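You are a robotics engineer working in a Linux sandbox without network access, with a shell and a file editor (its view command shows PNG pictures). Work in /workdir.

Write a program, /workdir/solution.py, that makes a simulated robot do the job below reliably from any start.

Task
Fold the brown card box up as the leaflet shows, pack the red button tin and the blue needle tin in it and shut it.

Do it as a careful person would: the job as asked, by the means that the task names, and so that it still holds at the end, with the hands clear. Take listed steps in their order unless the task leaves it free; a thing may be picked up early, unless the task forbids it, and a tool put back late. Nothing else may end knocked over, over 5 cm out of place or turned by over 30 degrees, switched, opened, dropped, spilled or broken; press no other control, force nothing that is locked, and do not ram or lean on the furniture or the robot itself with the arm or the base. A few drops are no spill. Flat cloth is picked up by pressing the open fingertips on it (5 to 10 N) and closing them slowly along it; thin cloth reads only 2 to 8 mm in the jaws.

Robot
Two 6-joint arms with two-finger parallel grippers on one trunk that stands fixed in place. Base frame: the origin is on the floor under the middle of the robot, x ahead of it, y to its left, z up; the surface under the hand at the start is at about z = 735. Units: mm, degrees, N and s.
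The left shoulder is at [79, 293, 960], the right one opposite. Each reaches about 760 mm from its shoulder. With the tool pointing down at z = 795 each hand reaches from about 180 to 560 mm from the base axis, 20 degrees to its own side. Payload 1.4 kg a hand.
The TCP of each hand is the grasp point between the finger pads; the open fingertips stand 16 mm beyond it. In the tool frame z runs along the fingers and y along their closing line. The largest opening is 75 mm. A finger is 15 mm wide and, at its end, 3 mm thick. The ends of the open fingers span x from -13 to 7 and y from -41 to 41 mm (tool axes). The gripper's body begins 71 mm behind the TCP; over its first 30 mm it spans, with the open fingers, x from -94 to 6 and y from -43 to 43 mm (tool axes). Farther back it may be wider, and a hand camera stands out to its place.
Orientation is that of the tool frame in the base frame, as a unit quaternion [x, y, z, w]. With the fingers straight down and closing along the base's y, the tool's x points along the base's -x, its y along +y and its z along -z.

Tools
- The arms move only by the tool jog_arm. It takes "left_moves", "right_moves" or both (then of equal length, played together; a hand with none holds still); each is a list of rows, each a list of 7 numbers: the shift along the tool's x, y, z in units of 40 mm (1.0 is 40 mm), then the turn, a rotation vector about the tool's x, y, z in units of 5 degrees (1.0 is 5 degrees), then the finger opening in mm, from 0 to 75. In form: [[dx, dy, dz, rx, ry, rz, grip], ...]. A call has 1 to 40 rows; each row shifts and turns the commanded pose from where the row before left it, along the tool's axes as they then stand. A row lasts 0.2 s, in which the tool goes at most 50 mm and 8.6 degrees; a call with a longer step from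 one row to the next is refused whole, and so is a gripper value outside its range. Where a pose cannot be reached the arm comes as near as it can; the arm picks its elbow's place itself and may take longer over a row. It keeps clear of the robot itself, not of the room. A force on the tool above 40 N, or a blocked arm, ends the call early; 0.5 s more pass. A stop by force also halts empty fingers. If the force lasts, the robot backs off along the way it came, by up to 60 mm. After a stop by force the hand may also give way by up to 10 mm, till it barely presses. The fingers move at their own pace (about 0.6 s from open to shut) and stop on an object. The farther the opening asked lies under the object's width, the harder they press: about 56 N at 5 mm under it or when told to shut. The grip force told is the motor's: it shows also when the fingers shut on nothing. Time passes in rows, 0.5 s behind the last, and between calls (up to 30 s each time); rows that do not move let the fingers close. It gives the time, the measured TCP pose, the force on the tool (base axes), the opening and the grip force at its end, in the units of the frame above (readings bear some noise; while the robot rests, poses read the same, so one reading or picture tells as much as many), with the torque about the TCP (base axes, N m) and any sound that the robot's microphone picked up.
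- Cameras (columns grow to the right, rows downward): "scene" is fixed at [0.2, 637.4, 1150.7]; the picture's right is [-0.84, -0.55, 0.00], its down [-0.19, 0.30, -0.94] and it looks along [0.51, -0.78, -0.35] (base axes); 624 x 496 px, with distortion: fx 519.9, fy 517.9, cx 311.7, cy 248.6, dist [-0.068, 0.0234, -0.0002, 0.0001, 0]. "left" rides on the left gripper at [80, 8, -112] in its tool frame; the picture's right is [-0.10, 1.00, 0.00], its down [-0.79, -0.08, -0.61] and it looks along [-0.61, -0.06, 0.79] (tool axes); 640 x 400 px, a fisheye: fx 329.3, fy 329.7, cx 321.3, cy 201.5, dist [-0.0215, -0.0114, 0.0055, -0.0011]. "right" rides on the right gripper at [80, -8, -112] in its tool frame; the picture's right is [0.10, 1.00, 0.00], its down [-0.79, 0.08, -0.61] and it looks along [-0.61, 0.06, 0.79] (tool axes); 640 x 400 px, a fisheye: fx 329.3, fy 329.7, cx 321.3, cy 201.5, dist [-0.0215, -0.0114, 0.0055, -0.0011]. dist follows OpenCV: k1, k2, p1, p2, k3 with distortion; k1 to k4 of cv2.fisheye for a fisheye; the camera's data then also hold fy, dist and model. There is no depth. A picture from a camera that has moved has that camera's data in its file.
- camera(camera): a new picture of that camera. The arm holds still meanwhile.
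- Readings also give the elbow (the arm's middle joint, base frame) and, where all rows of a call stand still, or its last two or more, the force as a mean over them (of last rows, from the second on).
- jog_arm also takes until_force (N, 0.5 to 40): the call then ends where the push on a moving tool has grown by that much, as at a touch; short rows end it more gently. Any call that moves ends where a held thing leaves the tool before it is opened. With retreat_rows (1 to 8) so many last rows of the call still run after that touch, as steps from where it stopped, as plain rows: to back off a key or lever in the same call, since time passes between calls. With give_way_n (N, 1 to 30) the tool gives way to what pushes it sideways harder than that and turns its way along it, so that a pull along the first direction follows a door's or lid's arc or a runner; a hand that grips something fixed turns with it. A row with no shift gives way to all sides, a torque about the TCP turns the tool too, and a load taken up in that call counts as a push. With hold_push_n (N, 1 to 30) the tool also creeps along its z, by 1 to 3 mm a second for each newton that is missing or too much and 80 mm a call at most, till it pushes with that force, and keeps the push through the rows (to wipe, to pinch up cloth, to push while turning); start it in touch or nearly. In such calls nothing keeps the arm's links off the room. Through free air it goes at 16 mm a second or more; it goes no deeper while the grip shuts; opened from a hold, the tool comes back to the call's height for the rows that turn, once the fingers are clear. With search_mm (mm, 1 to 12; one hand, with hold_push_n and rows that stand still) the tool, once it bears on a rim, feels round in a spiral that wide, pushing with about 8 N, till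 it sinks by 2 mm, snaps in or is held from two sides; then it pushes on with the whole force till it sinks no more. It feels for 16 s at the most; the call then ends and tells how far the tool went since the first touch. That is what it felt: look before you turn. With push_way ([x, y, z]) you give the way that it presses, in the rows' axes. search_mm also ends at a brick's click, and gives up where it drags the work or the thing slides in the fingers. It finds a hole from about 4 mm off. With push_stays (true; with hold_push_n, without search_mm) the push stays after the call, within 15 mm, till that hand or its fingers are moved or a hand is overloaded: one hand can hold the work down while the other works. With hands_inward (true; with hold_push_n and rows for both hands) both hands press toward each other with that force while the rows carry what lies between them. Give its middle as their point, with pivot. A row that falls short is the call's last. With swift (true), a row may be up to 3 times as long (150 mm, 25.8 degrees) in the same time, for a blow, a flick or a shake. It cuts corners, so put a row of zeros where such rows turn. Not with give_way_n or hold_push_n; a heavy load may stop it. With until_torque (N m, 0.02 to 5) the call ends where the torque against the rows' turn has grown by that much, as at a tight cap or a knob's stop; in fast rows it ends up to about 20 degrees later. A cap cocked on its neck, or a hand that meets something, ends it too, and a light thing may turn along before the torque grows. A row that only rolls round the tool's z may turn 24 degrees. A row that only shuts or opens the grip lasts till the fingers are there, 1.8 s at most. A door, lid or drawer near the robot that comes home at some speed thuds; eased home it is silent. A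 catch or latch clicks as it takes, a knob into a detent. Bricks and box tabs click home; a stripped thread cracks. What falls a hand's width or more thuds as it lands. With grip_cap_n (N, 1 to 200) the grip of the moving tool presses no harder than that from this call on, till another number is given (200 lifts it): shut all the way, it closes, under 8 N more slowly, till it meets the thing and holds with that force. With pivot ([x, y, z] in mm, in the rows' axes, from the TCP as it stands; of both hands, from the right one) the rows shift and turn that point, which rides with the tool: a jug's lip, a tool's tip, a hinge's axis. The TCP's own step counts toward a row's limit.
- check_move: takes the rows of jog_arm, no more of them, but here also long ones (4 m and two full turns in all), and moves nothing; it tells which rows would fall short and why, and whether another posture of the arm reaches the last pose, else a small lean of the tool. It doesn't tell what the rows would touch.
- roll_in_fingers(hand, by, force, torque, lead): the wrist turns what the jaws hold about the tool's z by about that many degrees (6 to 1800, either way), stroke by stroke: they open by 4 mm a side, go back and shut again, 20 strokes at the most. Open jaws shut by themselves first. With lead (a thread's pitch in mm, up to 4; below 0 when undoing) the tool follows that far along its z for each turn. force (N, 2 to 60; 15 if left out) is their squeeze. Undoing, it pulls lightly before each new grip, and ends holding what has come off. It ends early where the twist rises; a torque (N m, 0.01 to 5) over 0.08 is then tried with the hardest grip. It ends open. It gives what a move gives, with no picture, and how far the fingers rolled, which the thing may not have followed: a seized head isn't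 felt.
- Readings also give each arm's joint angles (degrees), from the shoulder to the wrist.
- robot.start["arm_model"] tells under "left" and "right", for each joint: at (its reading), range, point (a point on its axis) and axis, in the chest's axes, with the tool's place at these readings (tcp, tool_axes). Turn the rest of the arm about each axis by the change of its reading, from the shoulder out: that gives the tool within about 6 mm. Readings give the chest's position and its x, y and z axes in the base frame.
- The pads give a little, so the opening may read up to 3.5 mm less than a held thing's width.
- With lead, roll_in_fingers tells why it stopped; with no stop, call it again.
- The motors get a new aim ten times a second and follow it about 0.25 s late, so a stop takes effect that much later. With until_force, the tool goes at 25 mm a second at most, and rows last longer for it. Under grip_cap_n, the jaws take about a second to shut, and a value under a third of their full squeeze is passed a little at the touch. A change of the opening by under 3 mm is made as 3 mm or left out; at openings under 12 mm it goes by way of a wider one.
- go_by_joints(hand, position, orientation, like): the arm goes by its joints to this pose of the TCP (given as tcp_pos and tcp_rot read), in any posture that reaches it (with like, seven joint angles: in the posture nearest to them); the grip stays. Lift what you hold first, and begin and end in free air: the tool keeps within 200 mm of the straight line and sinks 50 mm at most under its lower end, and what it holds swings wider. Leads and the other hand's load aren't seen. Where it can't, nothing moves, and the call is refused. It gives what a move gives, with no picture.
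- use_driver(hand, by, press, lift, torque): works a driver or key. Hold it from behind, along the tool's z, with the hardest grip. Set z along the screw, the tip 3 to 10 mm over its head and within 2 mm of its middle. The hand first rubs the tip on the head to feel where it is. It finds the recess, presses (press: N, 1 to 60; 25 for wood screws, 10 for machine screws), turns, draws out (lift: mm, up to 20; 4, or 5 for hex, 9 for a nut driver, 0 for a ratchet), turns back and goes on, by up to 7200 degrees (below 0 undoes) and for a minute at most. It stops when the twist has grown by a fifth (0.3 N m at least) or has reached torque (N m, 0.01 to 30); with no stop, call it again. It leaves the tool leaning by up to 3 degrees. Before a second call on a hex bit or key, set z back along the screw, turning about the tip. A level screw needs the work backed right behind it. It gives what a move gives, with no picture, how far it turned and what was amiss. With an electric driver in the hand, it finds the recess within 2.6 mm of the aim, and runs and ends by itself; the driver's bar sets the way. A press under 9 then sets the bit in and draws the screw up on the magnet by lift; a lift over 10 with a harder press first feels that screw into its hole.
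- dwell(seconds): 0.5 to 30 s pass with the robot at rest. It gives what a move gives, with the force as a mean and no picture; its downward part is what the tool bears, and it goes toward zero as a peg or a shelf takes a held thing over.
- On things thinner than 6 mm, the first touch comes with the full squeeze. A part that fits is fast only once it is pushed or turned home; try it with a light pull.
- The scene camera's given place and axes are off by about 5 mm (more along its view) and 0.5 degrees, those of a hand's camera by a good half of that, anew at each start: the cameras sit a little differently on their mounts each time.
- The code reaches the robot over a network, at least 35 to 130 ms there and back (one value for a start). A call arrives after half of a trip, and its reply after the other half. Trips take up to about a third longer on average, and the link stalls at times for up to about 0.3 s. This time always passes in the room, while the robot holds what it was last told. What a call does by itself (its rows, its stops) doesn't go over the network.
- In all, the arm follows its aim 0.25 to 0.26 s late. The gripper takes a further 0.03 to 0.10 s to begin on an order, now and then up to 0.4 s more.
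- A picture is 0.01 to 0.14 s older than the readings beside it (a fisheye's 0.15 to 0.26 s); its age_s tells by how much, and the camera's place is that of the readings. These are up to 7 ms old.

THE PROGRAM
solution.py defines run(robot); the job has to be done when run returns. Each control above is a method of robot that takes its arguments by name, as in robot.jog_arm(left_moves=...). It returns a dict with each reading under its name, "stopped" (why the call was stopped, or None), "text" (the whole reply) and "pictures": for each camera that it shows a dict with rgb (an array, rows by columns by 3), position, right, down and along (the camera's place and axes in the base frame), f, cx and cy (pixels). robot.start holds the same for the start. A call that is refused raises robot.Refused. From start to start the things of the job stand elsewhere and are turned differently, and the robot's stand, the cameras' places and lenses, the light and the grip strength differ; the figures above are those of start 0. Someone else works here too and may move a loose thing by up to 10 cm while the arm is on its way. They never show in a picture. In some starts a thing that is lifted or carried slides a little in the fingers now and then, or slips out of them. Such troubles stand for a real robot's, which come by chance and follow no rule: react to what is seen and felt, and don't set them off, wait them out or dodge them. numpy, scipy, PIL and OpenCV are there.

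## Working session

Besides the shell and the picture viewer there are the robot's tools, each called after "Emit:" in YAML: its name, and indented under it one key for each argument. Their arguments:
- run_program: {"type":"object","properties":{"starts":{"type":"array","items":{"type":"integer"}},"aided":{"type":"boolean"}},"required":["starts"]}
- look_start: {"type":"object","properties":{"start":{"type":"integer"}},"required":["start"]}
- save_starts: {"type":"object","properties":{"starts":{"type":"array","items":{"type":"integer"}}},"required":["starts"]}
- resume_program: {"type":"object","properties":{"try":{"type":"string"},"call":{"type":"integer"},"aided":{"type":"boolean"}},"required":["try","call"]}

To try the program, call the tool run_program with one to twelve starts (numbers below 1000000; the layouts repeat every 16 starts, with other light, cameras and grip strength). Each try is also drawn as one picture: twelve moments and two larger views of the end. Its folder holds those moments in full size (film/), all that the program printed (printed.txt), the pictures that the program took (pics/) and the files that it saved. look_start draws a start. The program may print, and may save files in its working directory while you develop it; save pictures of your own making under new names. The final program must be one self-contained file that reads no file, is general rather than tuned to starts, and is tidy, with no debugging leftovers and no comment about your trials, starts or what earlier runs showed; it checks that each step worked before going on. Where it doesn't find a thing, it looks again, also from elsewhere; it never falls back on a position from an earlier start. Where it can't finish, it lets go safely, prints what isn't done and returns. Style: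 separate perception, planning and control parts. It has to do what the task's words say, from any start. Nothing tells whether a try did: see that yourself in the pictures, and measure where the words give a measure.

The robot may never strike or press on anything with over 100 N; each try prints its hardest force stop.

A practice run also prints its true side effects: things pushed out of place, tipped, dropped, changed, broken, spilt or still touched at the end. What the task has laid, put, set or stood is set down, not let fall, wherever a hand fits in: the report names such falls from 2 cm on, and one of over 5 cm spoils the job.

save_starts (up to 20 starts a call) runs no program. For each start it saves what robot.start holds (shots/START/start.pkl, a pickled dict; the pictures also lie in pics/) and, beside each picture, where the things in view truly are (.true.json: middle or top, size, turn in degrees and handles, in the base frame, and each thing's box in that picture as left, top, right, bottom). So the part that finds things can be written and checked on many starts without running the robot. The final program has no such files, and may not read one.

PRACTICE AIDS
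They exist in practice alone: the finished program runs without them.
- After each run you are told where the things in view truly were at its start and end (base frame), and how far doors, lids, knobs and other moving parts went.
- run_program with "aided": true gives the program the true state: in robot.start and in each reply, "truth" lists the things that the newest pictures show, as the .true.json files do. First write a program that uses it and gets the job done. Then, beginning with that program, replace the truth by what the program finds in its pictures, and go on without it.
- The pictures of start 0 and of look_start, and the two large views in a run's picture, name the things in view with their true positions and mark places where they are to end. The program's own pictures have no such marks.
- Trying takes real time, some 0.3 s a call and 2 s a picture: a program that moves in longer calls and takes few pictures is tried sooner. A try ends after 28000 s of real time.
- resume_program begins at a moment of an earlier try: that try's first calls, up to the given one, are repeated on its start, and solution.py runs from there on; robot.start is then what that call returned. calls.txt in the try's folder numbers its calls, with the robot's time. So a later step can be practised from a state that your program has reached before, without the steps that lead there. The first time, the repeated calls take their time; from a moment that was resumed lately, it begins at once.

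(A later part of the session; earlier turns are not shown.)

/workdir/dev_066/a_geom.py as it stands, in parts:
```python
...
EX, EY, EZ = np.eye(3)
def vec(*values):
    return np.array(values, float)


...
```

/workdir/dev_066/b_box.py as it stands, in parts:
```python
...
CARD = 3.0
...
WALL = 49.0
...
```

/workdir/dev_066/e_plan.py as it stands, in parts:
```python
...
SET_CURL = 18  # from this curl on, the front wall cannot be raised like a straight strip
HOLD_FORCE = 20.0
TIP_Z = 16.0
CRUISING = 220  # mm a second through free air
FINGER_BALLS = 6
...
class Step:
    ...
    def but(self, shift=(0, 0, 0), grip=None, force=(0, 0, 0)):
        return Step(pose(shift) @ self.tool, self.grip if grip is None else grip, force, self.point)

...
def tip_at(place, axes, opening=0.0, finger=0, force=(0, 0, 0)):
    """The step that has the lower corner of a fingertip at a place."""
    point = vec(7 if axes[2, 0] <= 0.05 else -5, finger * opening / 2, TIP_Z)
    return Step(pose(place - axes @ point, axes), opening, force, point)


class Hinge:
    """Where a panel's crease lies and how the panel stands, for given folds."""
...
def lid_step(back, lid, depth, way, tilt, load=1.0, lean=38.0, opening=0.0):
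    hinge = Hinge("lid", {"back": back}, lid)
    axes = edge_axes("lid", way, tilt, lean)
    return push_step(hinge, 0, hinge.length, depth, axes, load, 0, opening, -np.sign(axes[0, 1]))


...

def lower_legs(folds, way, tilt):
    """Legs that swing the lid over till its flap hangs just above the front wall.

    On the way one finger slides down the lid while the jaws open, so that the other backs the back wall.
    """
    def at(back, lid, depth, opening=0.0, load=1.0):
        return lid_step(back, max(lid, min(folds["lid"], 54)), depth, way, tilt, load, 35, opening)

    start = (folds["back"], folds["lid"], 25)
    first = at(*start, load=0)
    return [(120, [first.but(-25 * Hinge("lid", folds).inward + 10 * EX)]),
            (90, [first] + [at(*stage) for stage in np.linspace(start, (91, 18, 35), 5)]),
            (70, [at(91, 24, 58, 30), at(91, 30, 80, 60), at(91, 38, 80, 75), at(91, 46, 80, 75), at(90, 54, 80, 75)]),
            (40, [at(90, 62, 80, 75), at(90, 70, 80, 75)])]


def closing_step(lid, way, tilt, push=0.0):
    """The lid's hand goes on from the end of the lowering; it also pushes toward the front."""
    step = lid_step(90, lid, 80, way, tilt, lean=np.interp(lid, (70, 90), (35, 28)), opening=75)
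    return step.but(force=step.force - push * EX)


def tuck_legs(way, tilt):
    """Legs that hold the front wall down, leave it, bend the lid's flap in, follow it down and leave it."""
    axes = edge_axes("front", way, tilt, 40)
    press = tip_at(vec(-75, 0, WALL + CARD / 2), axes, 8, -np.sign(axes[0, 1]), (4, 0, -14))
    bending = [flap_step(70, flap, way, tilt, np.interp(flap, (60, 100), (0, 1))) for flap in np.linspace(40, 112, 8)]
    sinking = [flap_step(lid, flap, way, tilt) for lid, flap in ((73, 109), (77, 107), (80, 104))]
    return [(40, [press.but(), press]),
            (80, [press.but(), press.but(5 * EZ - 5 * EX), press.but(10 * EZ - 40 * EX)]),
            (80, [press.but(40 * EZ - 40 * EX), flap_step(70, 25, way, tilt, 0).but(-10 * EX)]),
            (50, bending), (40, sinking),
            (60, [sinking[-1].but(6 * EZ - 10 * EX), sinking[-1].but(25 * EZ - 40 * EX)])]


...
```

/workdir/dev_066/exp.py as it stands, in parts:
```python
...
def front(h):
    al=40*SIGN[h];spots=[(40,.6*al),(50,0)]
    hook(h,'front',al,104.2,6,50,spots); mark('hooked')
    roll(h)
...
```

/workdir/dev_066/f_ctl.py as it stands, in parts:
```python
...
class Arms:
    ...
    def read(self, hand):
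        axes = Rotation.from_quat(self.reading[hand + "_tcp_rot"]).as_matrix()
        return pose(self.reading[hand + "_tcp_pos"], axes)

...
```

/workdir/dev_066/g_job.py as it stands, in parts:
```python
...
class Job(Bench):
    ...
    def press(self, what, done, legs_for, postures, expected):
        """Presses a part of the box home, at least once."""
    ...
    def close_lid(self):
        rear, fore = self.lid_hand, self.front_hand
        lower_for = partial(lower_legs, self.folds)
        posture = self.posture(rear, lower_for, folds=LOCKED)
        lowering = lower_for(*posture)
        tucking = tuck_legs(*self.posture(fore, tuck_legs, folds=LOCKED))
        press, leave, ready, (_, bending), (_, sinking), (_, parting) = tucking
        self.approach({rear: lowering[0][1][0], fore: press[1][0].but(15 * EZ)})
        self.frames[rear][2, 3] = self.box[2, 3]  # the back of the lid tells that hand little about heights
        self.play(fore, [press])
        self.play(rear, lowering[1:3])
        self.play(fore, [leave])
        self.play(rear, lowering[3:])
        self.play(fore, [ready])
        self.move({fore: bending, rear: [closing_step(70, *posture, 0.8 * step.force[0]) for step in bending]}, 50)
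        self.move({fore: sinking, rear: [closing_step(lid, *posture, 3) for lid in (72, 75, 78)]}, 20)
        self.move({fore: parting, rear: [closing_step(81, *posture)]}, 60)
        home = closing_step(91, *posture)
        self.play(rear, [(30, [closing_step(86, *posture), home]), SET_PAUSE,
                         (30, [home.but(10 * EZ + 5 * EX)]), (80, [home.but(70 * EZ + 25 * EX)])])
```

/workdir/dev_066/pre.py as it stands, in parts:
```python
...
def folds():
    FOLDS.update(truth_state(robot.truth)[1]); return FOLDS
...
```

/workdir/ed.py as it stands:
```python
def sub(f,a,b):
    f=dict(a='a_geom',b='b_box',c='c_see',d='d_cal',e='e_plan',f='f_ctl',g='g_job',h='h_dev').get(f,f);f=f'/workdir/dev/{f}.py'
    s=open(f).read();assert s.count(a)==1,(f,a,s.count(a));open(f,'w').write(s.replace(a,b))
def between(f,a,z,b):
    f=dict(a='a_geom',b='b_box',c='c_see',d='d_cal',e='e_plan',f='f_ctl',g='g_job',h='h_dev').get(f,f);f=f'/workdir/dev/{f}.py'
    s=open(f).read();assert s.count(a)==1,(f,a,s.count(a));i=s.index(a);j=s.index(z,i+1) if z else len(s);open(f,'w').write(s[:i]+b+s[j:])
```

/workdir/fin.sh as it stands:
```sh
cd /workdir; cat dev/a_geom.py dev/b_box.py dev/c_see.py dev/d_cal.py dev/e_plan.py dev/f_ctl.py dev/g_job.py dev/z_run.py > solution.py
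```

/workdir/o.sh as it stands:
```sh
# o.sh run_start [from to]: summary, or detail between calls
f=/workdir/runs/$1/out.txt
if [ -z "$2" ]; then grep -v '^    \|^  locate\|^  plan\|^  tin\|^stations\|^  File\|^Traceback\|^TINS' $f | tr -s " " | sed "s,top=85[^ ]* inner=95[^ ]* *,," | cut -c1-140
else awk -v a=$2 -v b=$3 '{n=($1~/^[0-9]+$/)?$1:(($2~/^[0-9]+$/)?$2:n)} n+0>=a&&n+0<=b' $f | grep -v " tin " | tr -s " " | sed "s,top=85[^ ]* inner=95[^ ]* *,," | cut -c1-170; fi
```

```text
truly, parts that move: brown card box left front ear turns from 90 (shut) to 0 (open) degrees: -0 at the start, -69.1 to 145.8 on the way, 89.6 at the end; brown card box wall top turns from 90 (shut) to 0 (open) degrees: -0 at the start, -1.3 to 97.1 on the way, 88.5 at the end; brown card box inner wall turns from 90 (shut) to 0 (open) degrees: 0 at the start, -0.9 to 101.4 on the way, 90.6 at the end; brown card box front wall turns from 90 (shut) to 0 (open) degrees: -0 at the start, -0 to 90.5 on the way, 89.4 at the end; brown card box left side turns from 90 (shut) to 0 (open) degrees: -0 at the start, -0 to 157.9 on the way, 90 at the end; brown card box right side turns from 90 (shut) to 0 (open) degrees: -0 at the start, -0 to 160.6 on the way, 89.5 at the end; brown card box right back ear turns from 90 (shut) to 0 (open) degrees: 0 at the start, -77.7 to 156.3 on the way, 91.8 at the end; brown card box right front ear turns from 90 (shut) to 0 (open) degrees: -0 at the start, -77.8 to 147.3 on the way, 89.6 at the end

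start 47: the program ran to its end; ended at 1219 s after 749 calls; force stops 3, the hardest at 48 N; side effects: none; picture: runs/067_start47/film.png
truly, at the start (base frame, mm): brown card box middle [436.0, 18.0, 736.0], turned -71.0 degrees; red button tin middle [403.0, 270.0, 744.0], turned -58.0 degrees; brown card box inside top [437.0, 19.0, 738.0], turned -71.0 degrees; blue needle tin middle [393.0, -268.0, 744.0], turned -95.0 degrees; brown card box inner wall middle [287.0, -32.0, 736.0], turned to 0.0 degrees (shut 90.0, open 0.0); brown card box wall top middle [313.0, -23.0, 736.0], turned to -0.0 degrees (shut 90.0, open 0.0); brown card box left front ear middle [306.0, 81.0, 736.0], turned to -0.0 degrees (shut 90.0, open 0.0); brown card box front wall middle [340.0, -14.0, 736.0], turned to -0.0 degrees (shut 90.0, open 0.0); brown card box right front ear middle [371.0, -110.0, 736.0], turned to -0.0 degrees (shut 90.0, open 0.0); brown card box left side middle [403.0, 114.0, 736.0], turned to -0.0 degrees (shut 90.0, open 0.0); brown card box right side middle [468.0, -78.0, 736.0], turned to -0.0 degrees (shut 90.0, open 0.0); brown card box left back ear middle [499.0, 146.0, 736.0], turned to 0.0 degrees (shut 90.0, open 0.0); brown card box back wall middle [532.0, 51.0, 736.0], turned to -0.0 degrees (shut 90.0, open 0.0); brown card box right back ear middle [563.0, -45.0, 736.0], turned to 0.0 degrees (shut 90.0, open 0.0); brown card box left lid wing middle [596.0, 168.0, 736.0], turned to 0.0 degrees (shut 90.0, open 0.0); brown card box lid middle [622.0, 81.0, 736.0], turned to 0.0 degrees (shut 90.0, open 0.0)
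truly, at the end (base frame, mm): brown card box middle [414.0, 67.0, 736.0], turned -151.0 degrees; red button tin middle [439.0, 86.0, 747.0], turned -179.0 degrees; brown card box inside top [415.0, 66.0, 738.0], turned -151.0 degrees; blue needle tin middle [387.0, 47.0, 747.0], turned 120.0 degrees; brown card box right lid wing middle [385.0, -25.0, 841.0], turned to 94.1 degrees (shut 90.0, open 0.0); brown card box wall top middle [379.0, 131.0, 786.0], turned to 89.1 degrees (shut 90.0, open 0.0); brown card box front wall middle [377.0, 134.0, 761.0], turned to 89.4 degrees (shut 90.0, open 0.0); brown card box inner wall middle [381.0, 128.0, 761.0], turned to 90.1 degrees (shut 90.0, open 0.0); brown card box lid flap middle [443.0, 15.0, 931.0], turned to -5.5 degrees (shut 90.0, open 0.0); brown card box lid middle [456.0, -8.0, 843.0], turned to 55.9 degrees (shut 90.0, open 0.0); brown card box right back ear middle [406.0, -19.0, 760.0], turned to 93.8 degrees (shut 90.0, open 0.0); brown card box right side middle [348.0, 30.0, 761.0], turned to 91.5 degrees (shut 90.0, open 0.0); brown card box left lid wing middle [508.0, 43.0, 841.0], turned to 95.8 degrees (shut 90.0, open 0.0); brown card box left side middle [481.0, 104.0, 761.0], turned to 91.6 degrees (shut 90.0, open 0.0); brown card box back wall middle [459.0, -13.0, 756.0], turned to 51.8 degrees (shut 90.0, open 0.0); brown card box left back ear middle [490.0, 30.0, 760.0], turned to 97.9 degrees (shut 90.0, open 0.0)
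truly, parts that move: brown card box inner wall turns from 90 (shut) to 0 (open) degrees: 0 at the start, -1 to 102.8 on the way, 90.1 at the end; brown card box wall top turns from 90 (shut) to 0 (open) degrees: -0 at the start, -1.3 to 96.1 on the way, 89.1 at the end; brown card box left front ear turns from 90 (shut) to 0 (open) degrees: -0 at the start, -74.5 to 143.5 on the way, 89.6 at the end; brown card box front wall turns from 90 (shut) to 0 (open) degrees: -0 at the start, -0 to 90.6 on the way, 89.4 at the end; brown card box right front ear turns from 90 (shut) to 0 (open) degrees: -0 at the start, -69.9 to 143.5 on the way, 89.6 at the end; brown card box left side turns from 90 (shut) to 0 (open) degrees: -0 at the start, -0 to 159.6 on the way, 91.6 at the end; brown card box right side turns from 90 (shut) to 0 (open) degrees: -0 at the start, -0 to 158.2 on the way, 91.5 at the end; brown card box left back ear turns from 90 (shut) to 0 (open) degrees: 0 at the start, -74.5 to 164.8 on the way, 97.9 at the end

start 48: the program ran to its end; ended at 1063 s after 657 calls; force stops 1, the hardest at 40 N; side effects: none; picture: runs/067_start48/film.png
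truly, at the start (base frame, mm): brown card box middle [432.0, 23.0, 736.0], turned -123.0 degrees; red button tin middle [431.0, 241.0, 744.0], turned -92.0 degrees; brown card box inside top [433.0, 22.0, 738.0], turned -123.0 degrees; blue needle tin middle [398.0, -252.0, 744.0], turned -105.0 degrees; brown card box wall top middle [324.0, 94.0, 736.0], turned to -0.0 degrees (shut 90.0, open 0.0); brown card box inner wall middle [301.0, 109.0, 736.0], turned to 0.0 degrees (shut 90.0, open 0.0); brown card box front wall middle [347.0, 79.0, 736.0], turned to -0.0 degrees (shut 90.0, open 0.0); brown card box left front ear middle [402.0, 164.0, 736.0], turned to -0.0 degrees (shut 90.0, open 0.0); brown card box right front ear middle [290.0, -5.0, 736.0], turned to -0.0 degrees (shut 90.0, open 0.0); brown card box left side middle [487.0, 107.0, 736.0], turned to -0.0 degrees (shut 90.0, open 0.0); brown card box right side middle [376.0, -62.0, 736.0], turned to -0.0 degrees (shut 90.0, open 0.0); brown card box back wall middle [516.0, -33.0, 736.0], turned to -0.0 degrees (shut 90.0, open 0.0); brown card box left back ear middle [571.0, 52.0, 736.0], turned to 0.0 degrees (shut 90.0, open 0.0); brown card box right back ear middle [460.0, -117.0, 736.0], turned to 0.0 degrees (shut 90.0, open 0.0); brown card box lid middle [596.0, -86.0, 736.0], turned to 0.0 degrees (shut 90.0, open 0.0); brown card box left lid wing middle [649.0, -12.0, 736.0], turned to 0.0 degrees (shut 90.0, open 0.0)
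truly, at the end (base frame, mm): brown card box middle [413.0, 47.0, 736.0], turned -158.0 degrees; brown card box wall top middle [385.0, 115.0, 786.0], turned to 88.0 degrees (shut 90.0, open 0.0); brown card box lid flap middle [389.0, 107.0, 766.0], turned to 87.1 degrees (shut 90.0, open 0.0); brown card box front wall middle [384.0, 118.0, 761.0], turned to 89.4 degrees (shut 90.0, open 0.0); brown card box inner wall middle [387.0, 112.0, 762.0], turned to 91.2 degrees (shut 90.0, open 0.0); brown card box lid middle [416.0, 40.0, 785.0], turned to 92.5 degrees (shut 90.0, open 0.0); brown card box right back ear middle [396.0, -39.0, 761.0], turned to 89.5 degrees (shut 90.0, open 0.0); brown card box right lid wing middle [348.0, 16.0, 767.0], turned to 89.5 degrees (shut 90.0, open 0.0); brown card box back wall middle [443.0, -25.0, 761.0], turned to 87.4 degrees (shut 90.0, open 0.0); brown card box right side middle [342.0, 18.0, 761.0], turned to 90.1 degrees (shut 90.0, open 0.0); brown card box left lid wing middle [479.0, 70.0, 767.0], turned to 97.5 degrees (shut 90.0, open 0.0); brown card box left side middle [484.0, 76.0, 761.0], turned to 90.2 degrees (shut 90.0, open 0.0)
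truly, parts that move: brown card box wall top turns from 90 (shut) to 0 (open) degrees: -0 at the start, -1.6 to 96.8 on the way, 88 at the end; brown card box inner wall turns from 90 (shut) to 0 (open) degrees: 0 at the start, -1.3 to 111.7 on the way, 91.2 at the end; brown card box front wall turns from 90 (shut) to 0 (open) degrees: -0 at the start, -0 to 90.6 on the way, 89.4 at the end; brown card box left front ear turns from 90 (shut) to 0 (open) degrees: -0 at the start, -69.4 to 145.6 on the way, 89.6 at the end; brown card box right front ear turns from 90 (shut) to 0 (open) degrees: -0 at the start, -77.2 to 145.4 on the way, 89.6 at the end; brown card box left side turns from 90 (shut) to 0 (open) degrees: -0 at the start, -0 to 158 on the way, 90.2 at the end; brown card box right side turns from 90 (shut) to 0 (open) degrees: -0 at the start, -0 to 160.4 on the way, 90.1 at the end; brown card box back wall turns from 90 (shut) to 0 (open) degrees: -0 at the start, -0.8 to 90.6 on the way, 87.4 at the end

start 49: the program ran to its end; ended at 1190 s after 696 calls; force stops 1, the hardest at 44 N; side effects: none; picture: runs/067_start49/film.png
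truly, at the start (base frame, mm): brown card box middle [425.0, -14.0, 736.0], turned -98.0 degrees; red button tin middle [391.0, 259.0, 744.0], turned -91.0 degrees; brown card box inside top [427.0, -14.0, 738.0], turned -98.0 degrees; blue needle tin middle [417.0, -256.0, 744.0], turned -70.0 degrees; brown card box left front ear middle [337.0, 100.0, 736.0], turned to -0.0 degrees (shut 90.0, open 0.0); brown card box wall top middle [297.0, 3.0, 736.0], turned to -0.0 degrees (shut 90.0, open 0.0); brown card box inner wall middle [270.0, 7.0, 736.0], turned to 0.0 degrees (shut 90.0, open 0.0); brown card box front wall middle [325.0, -1.0, 736.0], turned to -0.0 degrees (shut 90.0, open 0.0); brown card box left side middle [439.0, 86.0, 736.0], turned to -0.0 degrees (shut 90.0, open 0.0); brown card box right front ear middle [310.0, -101.0, 736.0], turned to -0.0 degrees (shut 90.0, open 0.0); brown card box right side middle [412.0, -114.0, 736.0], turned to -0.0 degrees (shut 90.0, open 0.0); brown card box left back ear middle [538.0, 73.0, 736.0], turned to 0.0 degrees (shut 90.0, open 0.0); brown card box back wall middle [526.0, -28.0, 736.0], turned to -0.0 degrees (shut 90.0, open 0.0); brown card box right back ear middle [512.0, -128.0, 736.0], turned to 0.0 degrees (shut 90.0, open 0.0); brown card box left lid wing middle [636.0, 49.0, 736.0], turned to 0.0 degrees (shut 90.0, open 0.0); brown card box lid middle [621.0, -40.0, 736.0], turned to 0.0 degrees (shut 90.0, open 0.0)
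truly, at the end (base frame, mm): brown card box middle [412.0, 59.0, 736.0], turned -160.0 degrees; brown card box wall top middle [386.0, 128.0, 786.0], turned to 87.8 degrees (shut 90.0, open 0.0); brown card box lid flap middle [389.0, 120.0, 765.0], turned to 86.9 degrees (shut 90.0, open 0.0); brown card box front wall middle [385.0, 131.0, 761.0], turned to 89.4 degrees (shut 90.0, open 0.0); brown card box inner wall middle [388.0, 125.0, 762.0], turned to 91.4 degrees (shut 90.0, open 0.0); brown card box lid middle [414.0, 53.0, 785.0], turned to 92.8 degrees (shut 90.0, open 0.0); brown card box right back ear middle [392.0, -27.0, 761.0], turned to 89.4 degrees (shut 90.0, open 0.0); brown card box right lid wing middle [345.0, 30.0, 766.0], turned to 87.9 degrees (shut 90.0, open 0.0); brown card box back wall middle [439.0, -14.0, 761.0], turned to 87.4 degrees (shut 90.0, open 0.0); brown card box right side middle [340.0, 33.0, 761.0], turned to 89.9 degrees (shut 90.0, open 0.0); brown card box left side middle [483.0, 86.0, 761.0], turned to 91.6 degrees (shut 90.0, open 0.0)
truly, parts that move: brown card box left front ear turns from 90 (shut) to 0 (open) degrees: -0 at the start, -69.3 to 146.6 on the way, 89.6 at the end; brown card box wall top turns from 90 (shut) to 0 (open) degrees: -0 at the start, -1.3 to 97.4 on the way, 87.8 at the end; brown card box inner wall turns from 90 (shut) to 0 (open) degrees: 0 at the start, -1.3 to 110 on the way, 91.4 at the end; brown card box front wall turns from 90 (shut) to 0 (open) degrees: -0 at the start, -0 to 90.6 on the way, 89.4 at the end; brown card box left side turns from 90 (shut) to 0 (open) degrees: -0 at the start, -0 to 158 on the way, 91.6 at the end; brown card box right front ear turns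 from 90 (shut) to 0 (open) degrees: -0 at the start, -73.6 to 147.1 on the way, 89.6 at the end; brown card box right side turns from 90 (shut) to 0 (open) degrees: -0 at the start, -0 to 159.3 on the way, 89.9 at the end; brown card box left back ear turns from 90 (shut) to 0 (open) degrees: 0 at the start, -69.3 to 164.4 on the way, 89.5 at the end
```

```bash
cd /workdir; sh fin.sh; sh o.sh 067_start40 | grep -v haul | tail -24 | cut -c1-120; sh o.sh 067_start47 | grep -v haul | tail -24| cut -c1-120
```

```text
 carry blue [384.1 34.8 735.3]
LOOK 552 t902 [404 58 y-68]<413 44 y-71> q0.65 inner=95/90 lbe=108/97 rbe=92/94
LOOK 586 t946 [407 63 y-71]<415 45 y-73> q0.64 back=48/52 lid=55/52 flap=54/50 lbe=108/90
LOOK 613 t995 [420 73 y-65]<429 57 y-68> q0.70 back=49/52 lid=53/51 flap=48/50 lbe=104/90
!! 623 ['stopped in row 11 (right hand): the force on the tool passed its limit at 42 N (the readings are from after the
shutting the box: a move fell short (stopped in row 11 (right hand): the force on the tool passed its limit at 42 N (the
LOOK 636 t1036 [424 78 y-61]<434 63 y-64> q0.65 back=52/51 lid=51/51 flap=47/50 lbe=106/97
LOOK 651 t1076 [411 73 y-70]<422 56 y-71> q0.66 lbe=102/97 lw=94/100
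LOOK 678 t1113 [381 140 y-60]<394 125 y-62> q0.64 back=52/52 lid=51/51 flap=61/62 lbe=96/97 lw=100/100 rbe=87/94
LOOK 693 t1154 [408 60 y-65]<415 46 y-67> q0.65 rw=94/91
LOOK 720 t1193 [365 142 y-60]<378 128 y-62> q0.70 back=53/52 lid=51/52 flap=61/62 rbe=88/94
moving the box: the box is not where it was
LOOK 738 t1230 [370 146 y-60]<378 126 y-62> q0.47 back=53/38 lid=53/39 flap=61/51 lbe=90/97 rbe=83/94 rw=96/91
LOOK 744 t1235 [368 143 y-60]<378 126 y-62> q0.43 back=46/38 lid=57/39 flap=63/51 lbe=99/97 rbe=83/94 rw=86/91
LOOK 750 t1240 [367 143 y-60]<378 126 y-62> q0.46 back=52/38 lid=53/39 flap=61/51 lbe=92/97 rbe=87/94
moving the box: the box is not where it was
LOOK 768 t1263 [391 85 y-71]<397 68 y-74> q0.54 back=52/28 lid=54/36 lbe=96/97 rbe=82/94
LOOK 774 t1268 [391 86 y-71]<397 68 y-74> q0.45 back=48/28 lid=58/36 flap=63/56 lbe=95/97 rbe=83/94 rw=103/91
LOOK 780 t1274 [391 85 y-71]<397 68 y-74> q0.48 back=51/28 lid=53/36 rbe=83/94 rw=96/91
shutting the box: the box is not where it was
LOOK 800 t1289 [388 83 y-71]<397 68 y-73> q0.65 back=23/28 lid=41/36 flap=47/56 rbe=89/94
<run_path>.Unfinished: shutting the box

real 2044 cpu 244 checks 137
LOOK 490 t784 [405 57 y-67]<408 55 y-67> q0.63 flap=60/65
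 NO 492 right hand would fall short: row 11 (row 11: the arm would meet the other arm; short by 27.0 mm and 0.0 degrees;
LOOK 512 t823 [404 56 y-67]<408 55 y-67> q0.69 back=4/6 lid=6/4 rw=87/88
LOOK 530 t861 [405 55 y-67]<409 54 y-67> q0.68 back=40/42 lid=10/7
 carry red [429.2 79.3 735.7]
LOOK 550 t897 [405 55 y-67]<409 54 y-67> q0.68 rbe=104/94
 carry blue [386.1 31.8 735.7]
LOOK 577 t939 [406 55 y-67]<409 54 y-67> q0.68 rbe=101/94
LOOK 611 t984 [403 61 y-73]<407 59 y-72> q0.74 back=49/51 lid=51/49 flap=65/58 rbe=92/91
!! 621 ['stopped in row 11 (right hand): the force on the tool passed its limit at 48 N (the readings are from after the
shutting the box: a move fell short (stopped in row 11 (right hand): the force on the tool passed its limit at 48 N (the
LOOK 634 t1024 [400 63 y-73]<405 61 y-72> q0.67 back=51/51 lid=49/49 flap=57/58
LOOK 661 t1069 [400 94 y-71]<401 92 y-70> q0.66 back=53/52 lid=48/50 flap=58/58 rw=97/94
LOOK 676 t1108 [398 62 y-68]<402 60 y-67> q0.71
LOOK 703 t1147 [408 35 y-70]<410 33 y-69> q0.65 back=55/52 lid=49/56 flap=0/-6 lbe=86/90
!! 713 ['stopped in row 12 (right hand): the force on the tool passed its limit at 46 N (the readings are from after the
shutting the box: a move fell short (stopped in row 12 (right hand): the force on the tool passed its limit at 46 N (the
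LOOK 726 t1186 [403 43 y-72]<406 41 y-71> q0.72 back=53/52 lid=53/56 flap=0/-6 lbe=94/98
!! 736 ['stopped in row 11 (right hand): the force on the tool passed its limit at 44 N (the readings are from after the
shutting the box: a move fell short (stopped in row 11 (right hand): the force on the tool passed its limit at 44 N (the
LOOK 749 t1218 [411 69 y-62]<414 67 y-61> q0.73 back=52/52 lid=54/56 flap=0/-6
<run_path>.Unfinished: shutting the box

real 1943 cpu 234 checks 126
```

```bash
cd /workdir && f() { sh o.sh $1 $2 $3 | sed -E 's/ (ls|rs|lbe|rbe|lfe|rfe|front|top|inner)=-?[0-9/]+//g' | cut -c1-150; }; f 067_start40 553 586; f 067_start47 578 611;  n=$(grep ^LOOK runs/067_start38/out.txt | tail -3 | head -1 | awk '{print $2}'); f 067_start38 $((n+1)) $((n+34))
```

```text
TINS 559
 locate 566 r [-4.3 -0.5 6.3 -0.1] 54/104
 locate 567 l [ 0.1 1.9 -2.8 -0.5] 134/233
 568 l [-72.9 -4.2 51.4] e[ 2.1 -4.2 0.9] F[-4 -1 17] <415 41 736 y-71 t0>
 569 r [ 42.8 -0.1 154.8] e[-1.4 -0.1 2.3] F[1 1 2] back=91 lid=21
 570 r [27.2 -0.9 91.6] e[-0.8 -0.9 2.1] F[ 0 -1 4] lid=54
 571 l [-114.3 0.7 60. ] e[ 0.7 0.7 -0.5] F[ 1 2 -2] 
 572 r [18.8 -0.3 71. ] e[ 1. -0.3 -0.9] F[1 4 2] <414 43 736 y-71 t0> lid=74
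 573 l [-92.2 -1.4 96. ] e[-0.1 -1.4 -2.6] F[-1 -2 1] 
 574 l [-63.4 -1.6 72.9] e[-3.2 -1.6 -0.9] F[-12 -1 5] r [20.6 0.1 68.9] e[ 2.8 0.1 -3.1] F[6 5 2] <416 41 736 y-71 t0> back=86 flap=71 lid=81
 575 l [-60.2 1.4 58.7] e[5.7 1.4 9.1] F[-18 0 17] r [24.9 2.1 61.5] e[ 9.2 2.1 -4.8] F[ 9 -4 3] <422 34 736 y-72 t0> flap=54 lid=86
 576 l [-104.8 1.1 73.7] e[ 1. 1.1 -1. ] F[ 2 3 -2] r [18.9 1.9 58.6] e[ 4.4 1.9 -1.7] F[ 2 -5 4] <419 40 736 y-72 t0> back=90 flap=46
 577 r [14.1 2.5 56.1] e[0.7 2.5 3.9] F[ 3 -6 7] <418 45 736 y-72 t0> flap=37
 579 r [16.5 3.3 61.9] e[-1.9 3.3 -0.3] F[ 0 1 -1] flap=50 lid=83
 580 r [ 37.9 1.7 118.8] e[-0.4 1.7 -3.4] F[ 0 -1 -2] <417 46 736 y-72 t0> back=74 lid=58
LOOK 586 t946 [407 63 y-71]<415 45 y-73> q0.64 back=48/52 lid=55/52 flap=54/50
TINS 584
 locate 591 r [10. -2.1 2.9 -1. ] 54/83
 locate 592 l [ 1.1 -3.2 -1.1 -0.2] 123/247
 593 l [-93.8 -9.4 35.1] e[-18.8 -9.4 -15.4] F[1 1 0] 
 594 r [ 43.7 -1.5 154.3] e[-0.5 -1.5 1.8] F[0 6 0] <409 55 737 y-67 t0> back=91 lid=14
 595 r [25.8 -0.5 93.8] e[-2.2 -0.5 4.3] F[ 2 -1 4] <406 62 736 y-67 t0> lid=37
 596 l [-113.8 2.7 60.2] e[ 1.2 2.7 -0.3] F[ 2 2 -3] <410 59 736 y-70 t0> lid=40
 597 r [16.6 1.1 75.2] e[-1.3 1.1 3.2] F[0 4 3] lid=61
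 598 l [-92.8 -0.2 100.6] e[-0.7 -0.2 1.9] F[-1 -1 0] 
 599 l [-57.1 -0.1 79.2] e[ 3.1 -0.1 5.4] F[-4 -1 2] r [15.3 -0. 74. ] e[-2.5 -0. 2. ] F[ 2 -4 1] flap=112 lid=63
 600 l [-60.5 2.9 57.5] e[5.4 2.9 7.8] F[-2 -1 3] r [12.3 -0.6 70.1] e[-3.4 -0.6 3.8] F[2 0 1] flap=109 lid=69
 601 l [-107.1 2.2 76.6] e[-1.2 2.2 1.9] F[ 1 2 -4] r [13.4 -0.3 64.1] e[-1.1 -0.3 3.7] F[ 0 -1 3] <410 58 736 y-70 t0> flap=62 lid=75
 602 r [13.6 -0.1 56.3] e[ 0.2 -0.1 4.1] F[-1 -3 2] back=88 flap=58 lid=84
 604 r [16.2 0.6 63.3] e[-2.2 0.6 1.1] F[ 0 5 -1] lid=80
 605 r [ 37.8 0. 119.8] e[-0.5 0. -2.4] F[-1 2 -3] <410 60 736 y-70 t0> back=66 lid=57
LOOK 611 t984 [403 61 y-73]<407 59 y-72> q0.74 back=49/51 lid=51/49 flap=65/58
TINS 567
 locate 574 r [ 6.5 1.6 3.7 -1.2] 70/95
 locate 575 l [ 3.3 3. -2.7 -0.6] 135/231
 576 l [-78.3 -1.1 46.1] e[-3.3 -1.1 -4.4] F[-2 1 9] <416 47 736 y-69 t0>
 577 r [ 43.8 -0.5 153.9] e[-0.4 -0.5 1.4] F[2 2 2] <416 47 737 y-69 t0> back=91 lid=16
 578 r [26.6 1.1 93.5] e[-1.4 1.1 4. ] F[ 0 -1 3] <416 47 736 y-69 t0> lid=47
 579 l [-114.8 2.2 60.7] e[0.2 2.2 0.2] F[ 3 2 -4] 
 580 r [16.6 0.9 74.7] e[-1.2 0.9 2.8] F[ 1 -3 3] lid=66
 581 l [-92.6 -0.2 98.2] e[-0.6 -0.2 -0.5] F[-2 -1 2] 
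 582 l [-56. 1.3 78.1] e[4.2 1.3 4.3] F[-5 -2 2] r [16.2 0.5 73.3] e[-1.7 0.5 1.3] F[ 1 -3 2] <416 45 736 y-69 t0> back=87 flap=98 lid=72
 583 l [-59.7 1.7 54.5] e[6.2 1.7 4.8] F[ 0 -1 2] r [15.4 -0.1 66.7] e[-0.3 -0.1 0.4] F[ 1 -3 1] lid=79
 584 l [-105.8 1.8 72.9] e[ 0.1 1.8 -1.7] F[ 2 1 -2] r [14.7 0.7 61.6] e[0.2 0.7 1.3] F[0 2 2] <416 46 736 y-69 t0> flap=92 lid=82
 585 r [13.5 1.1 53.7] e[0.1 1.1 1.5] F[ 0 -4 3] flap=90 lid=89
 587 r [19.1 0.7 60.8] e[ 0.7 0.7 -1.4] F[ 0 6 -2] 
 588 r [ 40.5 0.8 120. ] e[ 2.1 0.8 -2.2] F[ 0 -1 -3] 
LOOK 594 t973 [410 52 y-68]<416 46 y-69> q0.78 back=86/87 lid=95/89 flap=59/90
```

```bash
cd /workdir; cat > f.sh <<'EOF'
sh /workdir/o.sh $1 $2 $3 | sed -E 's/ (ls|rs|lbe|rbe|lfe|rfe|front|top|inner)=-?[0-9/]+//g' | cut -c1-150
EOF
sh f.sh 067_start47 618 628; grep -h "passed its limit" -A1 runs/067_start4[689]/out.txt | grep -v '^!!' | cut -c1-110; python3 - <<'EOF'
import glob,re
for d in sorted(glob.glob('runs/06[1567]_start*')+glob.glob('runs/059_start*')):
    L=open(d+'/out.txt').read().splitlines()
    I=[i for i,l in enumerate(L) if re.search(r' l \[.*\] r \[',l)]
    if not I: continue
    i=I[0];B=L[i-8:i+4];lid=0;out=[];fl=0
    for l in B[2:]:
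        m=re.search(r'lid=(-?\d+)',l);lid=int(m[1]) if m else lid;m=re.search(r'flap=(-?\d+)',l);fl=int(m[1]) if m else fl;out.append((lid,fl))
    g=lambda l:' '.join(re.search(r'\[(.*?)\]',l)[1].split()[:3])
    print(d[5:8]+'/'+d[-2:],'r',g(B[0]),B[0].split()[-1],'| l',g(B[1]),'| press',g(B[2]),'| lid',out[2][0],out[4][0],*out[6:9])
EOF
```

```text
 locate 618 r [ 4.8 -7.4 5.9 -0.3] 38/64
 locate 619 l [ 3.3 -3.3 -1.2 -0.5] 143/270
 620 l [-83.4 -5.3 42.7] e[-8.4 -5.3 -7.8] F[-4 -2 7] <407 59 736 y-72 t0> back=51 lid=49
!! 621 ['stopped in row 11 (right hand): the force on the tool passed its limit at 48 N (the readings are from after the stop); the commanded pose is 
shutting the box: a move fell short (stopped in row 11 (right hand): the force on the tool passed its limit at 48 N (the readings are from after the s
putting the blue tin aside: a move fell short (stopped in row 5 (right hand): the force on the tool passed its
LOOK 46 t61 [403 -53 y-28]<400 -67 y-31> q0.97
--
folding up the right side: a move fell short (stopped in row 3 (left hand): the force on the tool passed its l
LOOK 140 t195 [430 25 y-34]<435 25 y-34> q0.88 rs=11/11 rfe=0/0 rbe=1/0
--
shutting the box: a move fell short (stopped in row 11 (right hand): the force on the tool passed its limit at
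LOOK 654 t1110 [403 58 y-69]<409 63 y-68> q0.66 back=50/51 lid=48/48 flap=54/59
059/16 r 7.7 0. 3.3 57/80 | l 1.2 -1.6 -3.3 | press -77.4 -2.1 49.1 | lid 43 64 (74, 91) (79, 93) (82, 93)
059/19 r 8.5 1. 1. 54/86 | l 1.6 0.8 -4.3 | press -75.3 -0.8 51.2 | lid 44 63 (70, 108) (78, 101) (84, 92)
059/21 r -2.1 4.4 -0.4 59/110 | l 2.9 -0.7 -2.9 | press -76.8 -0.4 49.4 | lid 53 69 (74, 114) (82, 107) (85, 92)
059/23 r 7.6 3.6 3.3 50/86 | l 2.7 -1.1 -2.4 | press -74.4 -1. 51. | lid 47 66 (74, 100) (79, 100) (82, 92)
059/26 r 6.8 0.5 -1.2 58/98 | l 3.6 0.5 -3.6 | press -77.6 -1.4 49.1 | lid 46 65 (76, 98) (79, 98) (83, 92)
061/18 r 5.7 7.3 -0.9 33/79 | l 5.2 4.2 -3.6 | press -75.2 -2.2 49.6 | lid 48 66 (76, 101) (80, 101) (83, 92)
061/20 r 6.3 3.3 4.3 60/94 | l 2.4 1.4 -4.1 | press -74.5 -1.7 50.2 | lid 48 66 (72, 104) (80, 102) (83, 92)
061/24 r 6.2 -2.7 4.9 58/91 | l 1.9 -0.3 -2.1 | press -74. -0.6 51.6 | lid 47 67 (76, 96) (80, 96) (84, 92)
061/25 r 8.6 2.2 3. 54/90 | l 1.1 -0.7 -4.1 | press -75.5 -0.1 49.6 | lid 47 65 (74, 97) (78, 100) (82, 92)
061/27 r 8.3 -0.2 3.8 63/94 | l 1.2 0.5 -3.6 | press -75.4 -2.4 51.4 | lid 45 65 (75, 90) (81, 92) (85, 92)
061/30 r 8.5 -0.8 5.3 60/89 | l 3.3 2. -4.3 | press -74. 0. 50.9 | lid 47 67 (76, 96) (80, 96) (83, 92)
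065/34 r 1.8 6.8 -1.2 54/112 | l 3.6 1.8 -3. | press -75.6 -1.8 49.8 | lid 46 64 (70, 110) (78, 106) (80, 92)
066/35 r 7.9 1.1 3.4 70/99 | l 1.3 1.6 -4.7 | press -75.9 -3.5 50.3 | lid 45 66 (75, 95) (80, 95) (84, 92)
067/38 r 6.5 1.6 3.7 70/95 | l 3.3 3. -2.7 | press -78.3 -1.1 46.1 | lid 47 66 (72, 98) (79, 98) (82, 92)
067/39 r 7.5 1.5 2.7 47/86 | l 1.7 -1.7 -1.7 | press -74.1 -1.4 50.7 | lid 46 65 (69, 108) (77, 103) (82, 92)
067/40 r -4.3 -0.5 6.3 54/104 | l 0.1 1.9 -2.8 | press -72.9 -4.2 51.4 | lid 54 74 (81, 71) (86, 54) (86, 46)
067/41 r 6. 2.1 2.9 56/91 | l 0.8 2. -5.2 | press -73.7 -0.9 51.1 | lid 48 66 (75, 97) (79, 97) (83, 92)
067/42 r 8.1 0. 3.3 55/76 | l 2.4 0.3 -3.6 | press -73.8 -0.1 51.4 | lid 46 65 (68, 106) (77, 106) (82, 92)
067/43 r 7.3 2.1 4. 51/89 | l 2.9 1.6 -4.8 | press -73.6 -1.9 52.6 | lid 46 65 (76, 97) (79, 97) (83, 92)
067/44 r 10.4 4.1 2.5 35/78 | l 3.6 1.5 -3.7 | press -74.4 -0.9 51.2 | lid 46 64 (75, 94) (79, 97) (84, 92)
067/45 r 8.9 1.6 2.9 47/88 | l 2.9 3.4 -2.7 | press -76.6 -1.2 49. | lid 45 66 (76, 91) (80, 93) (82, 93)
067/47 r 10. -2.1 2.9 54/83 | l 1.1 -3.2 -1.1 | press -93.8 -9.4 35.1 | lid 37 61 (63, 112) (69, 109) (75, 62)
067/48 r 6.6 3.6 3. 74/99 | l 1.7 2. -3.5 | press -75.5 -3.7 50. | lid 45 65 (75, 96) (79, 96) (82, 92)
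067/49 r 10.5 -1. 4.3 63/90 | l 4.1 1.4 -5.4 | press -75. 0.8 50.8 | lid 44 63 (66, 107) (72, 104) (76, 64)
```

```bash
cd /workdir && cat > /tmp/e.py <<'EOF'
exec(open('/workdir/ed.py').read())
between('e','def lower_legs(','def tuck_legs(','''def lower_legs(folds, way, tilt):
    """Legs that swing the lid over till its flap hangs just above the front wall.

    On the way one finger slides along the lid while the jaws open, so that the other comes behind the back wall.
    """
    def at(back, lid, depth, opening=0.0, load=1.0):
        step = lid_step(back, lid, depth, way, tilt, load, 35, opening)
        return step.but(BACK_PLAY * EX, force=step.force)

    if folds["lid"] < 30:
        start = (folds["back"], folds["lid"], 25)
        raising = [at(*start, load=0)] + [at(*stage) for stage in np.linspace(start, (91, 18, 35), 5)]
        sliding = [at(91, 24, 58, 30), at(91, 30, 80, 60), at(91, 38, 80, 75), at(91, 46, 80, 75)]
    else:  # a lid that has been down before is limp: pushed far from its crease, it jams its wings on the ears
        raising = [at(back, 50, 132, load=0).but(-BACK_PLAY * EX, force=-push * EX)
                   for back, push in np.linspace((folds["back"], 0), (91, 3), 6)]
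        sliding = [at(91, 52, depth, opening, 0).but(force=-3 * EX) for depth, opening in ((118, 15), (100, 45))]
    return [(120, [raising[0].but(-25 * Hinge("lid", folds).inward + 10 * EX)]), (90, raising),
            (70, sliding + [at(90, 54, 80, 75)]), (40, [at(90, 62, 80, 75), at(90, 70, 80, 75)])]


def closing_step(lid, way, tilt, push=0.0):
    """The lid's hand goes on from the end of the lowering; it also pushes toward the front."""
    step = lid_step(90, lid, 80, way, tilt, lean=np.interp(lid, (70, 90), (35, 28)), opening=75)
    return step.but(BACK_PLAY * EX, force=step.force - push * EX)


''')
sub('e','''HOLD_FORCE = 20.0
''','''HOLD_FORCE = 20.0
BACK_PLAY = 7.0  # between the back wall and the finger behind it, while the lid comes down
''')
sub('e','''    press = tip_at(vec(-75, 0, WALL + CARD / 2), axes, 8,''','''    press = tip_at(vec(-71.5, 0, WALL), axes, 8,''')
sub('e','''    return [(40, [press.but(), press]),
            (80, [press.but(), press.but(5 * EZ - 5 * EX), press.but(10 * EZ - 40 * EX)]),
            (80, [press.but(40 * EZ - 40 * EX),''','''    return [(40, [press.but(), press.but(-2 * EZ), press]),
            (80, [press.but(), press.but(8 * EZ - 5 * EX), press.but(12 * EZ - 44 * EX)]),
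            (80, [press.but(42 * EZ - 44 * EX),''')
sub('g','''        self.frames[rear][2, 3] = self.box[2, 3]  # the back of the lid tells that hand little about heights
''','''        self.frames[rear] = self.box  # the back of the lid tells that hand little about the box's pose
''')
sub('g','for lid in (72, 75, 78)]}, 20)','for lid in (73, 78, 83)]}, 20)')
sub('g','rear: [closing_step(81, *posture)]}, 60)','rear: [closing_step(83, *posture)]}, 60)')
sub('g','press[1][0].but(15 * EZ)','press[1][0].but(17 * EZ)')
EOF
python3 /tmp/e.py; sh f.sh 067_start46 20 66 | cut -c1-130; grep "tin.*blue" runs/067_start46/out.txt | head -7 | cut -c1-100;  sh o.sh 067_start46 | tail -9 | cut -c1-100
```

```text
stations right [('first ears', array([380., 0.]), 30), ('last ears', array([380., 0.]), -30), ('front', array([430., 0.]), -55), (
 carry blue [ 355. -305. 733.8]
!! 33 ['stopped in row 5 (right hand): the force on the tool passed its limit at 54 N (the readings are from after the stop); the 
LOOK 46 t61 [403 -53 y-28]<400 -67 y-31> q0.97
TINS 53
 carry blue [ 265. -255. 733.8]
 haul [ 275. -208. 767.] [ 250. -234. 767.] [ 236. -239. 767.] [ 243. -240. 767.] [ 265. -256. 767.]
!! 64 ['stopped in row 16 (right hand): the held thing left the tool; the commanded pose is now the measured one']
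  tin 24 blue [ 360. -267.] y99 fit 4.24 ([346.0, -268.0, 744.0], -83.0, 0)
  tin 29 blue [ 307. -225.] y100 fit 0.63 ([281.0, -225.0, 744.0], -84.0, 0)
putting the blue tin aside: a move fell short (stopped in row 5 (right hand): the force on the tool 
  tin 46 blue [ 275. -211.] y98 fit 1.25 ([265.0, -216.0, 744.0], -84.0, 0)
  tin 53 blue [ 274. -211.] y98 fit 2.65 ([265.0, -216.0, 744.0], -84.0, 0)
  tin 58 blue [ 275. -209.] y97 fit 0.89 ([265.0, -216.0, 744.0], -84.0, 0)
putting the blue tin aside: a move fell short (stopped in row 16 (right hand): the held thing left t
 carry blue [383.9 32.7 736.8]
packing the blue tin: the blue tin is out of reach
LOOK 677 t1015 [403 56 y-67]<406 41 y-70> q0.64 lbe=107/99 rbe=102/92
 carry blue [383.7 32.6 736.8]
packing the blue tin: the blue tin is out of reach
LOOK 696 t1030 [403 57 y-67]<406 41 y-70> q0.65 lbe=110/99 rbe=102/92
<run_path>.Unfinished: packing the blue tin

real 1557 cpu 151 checks 120
```

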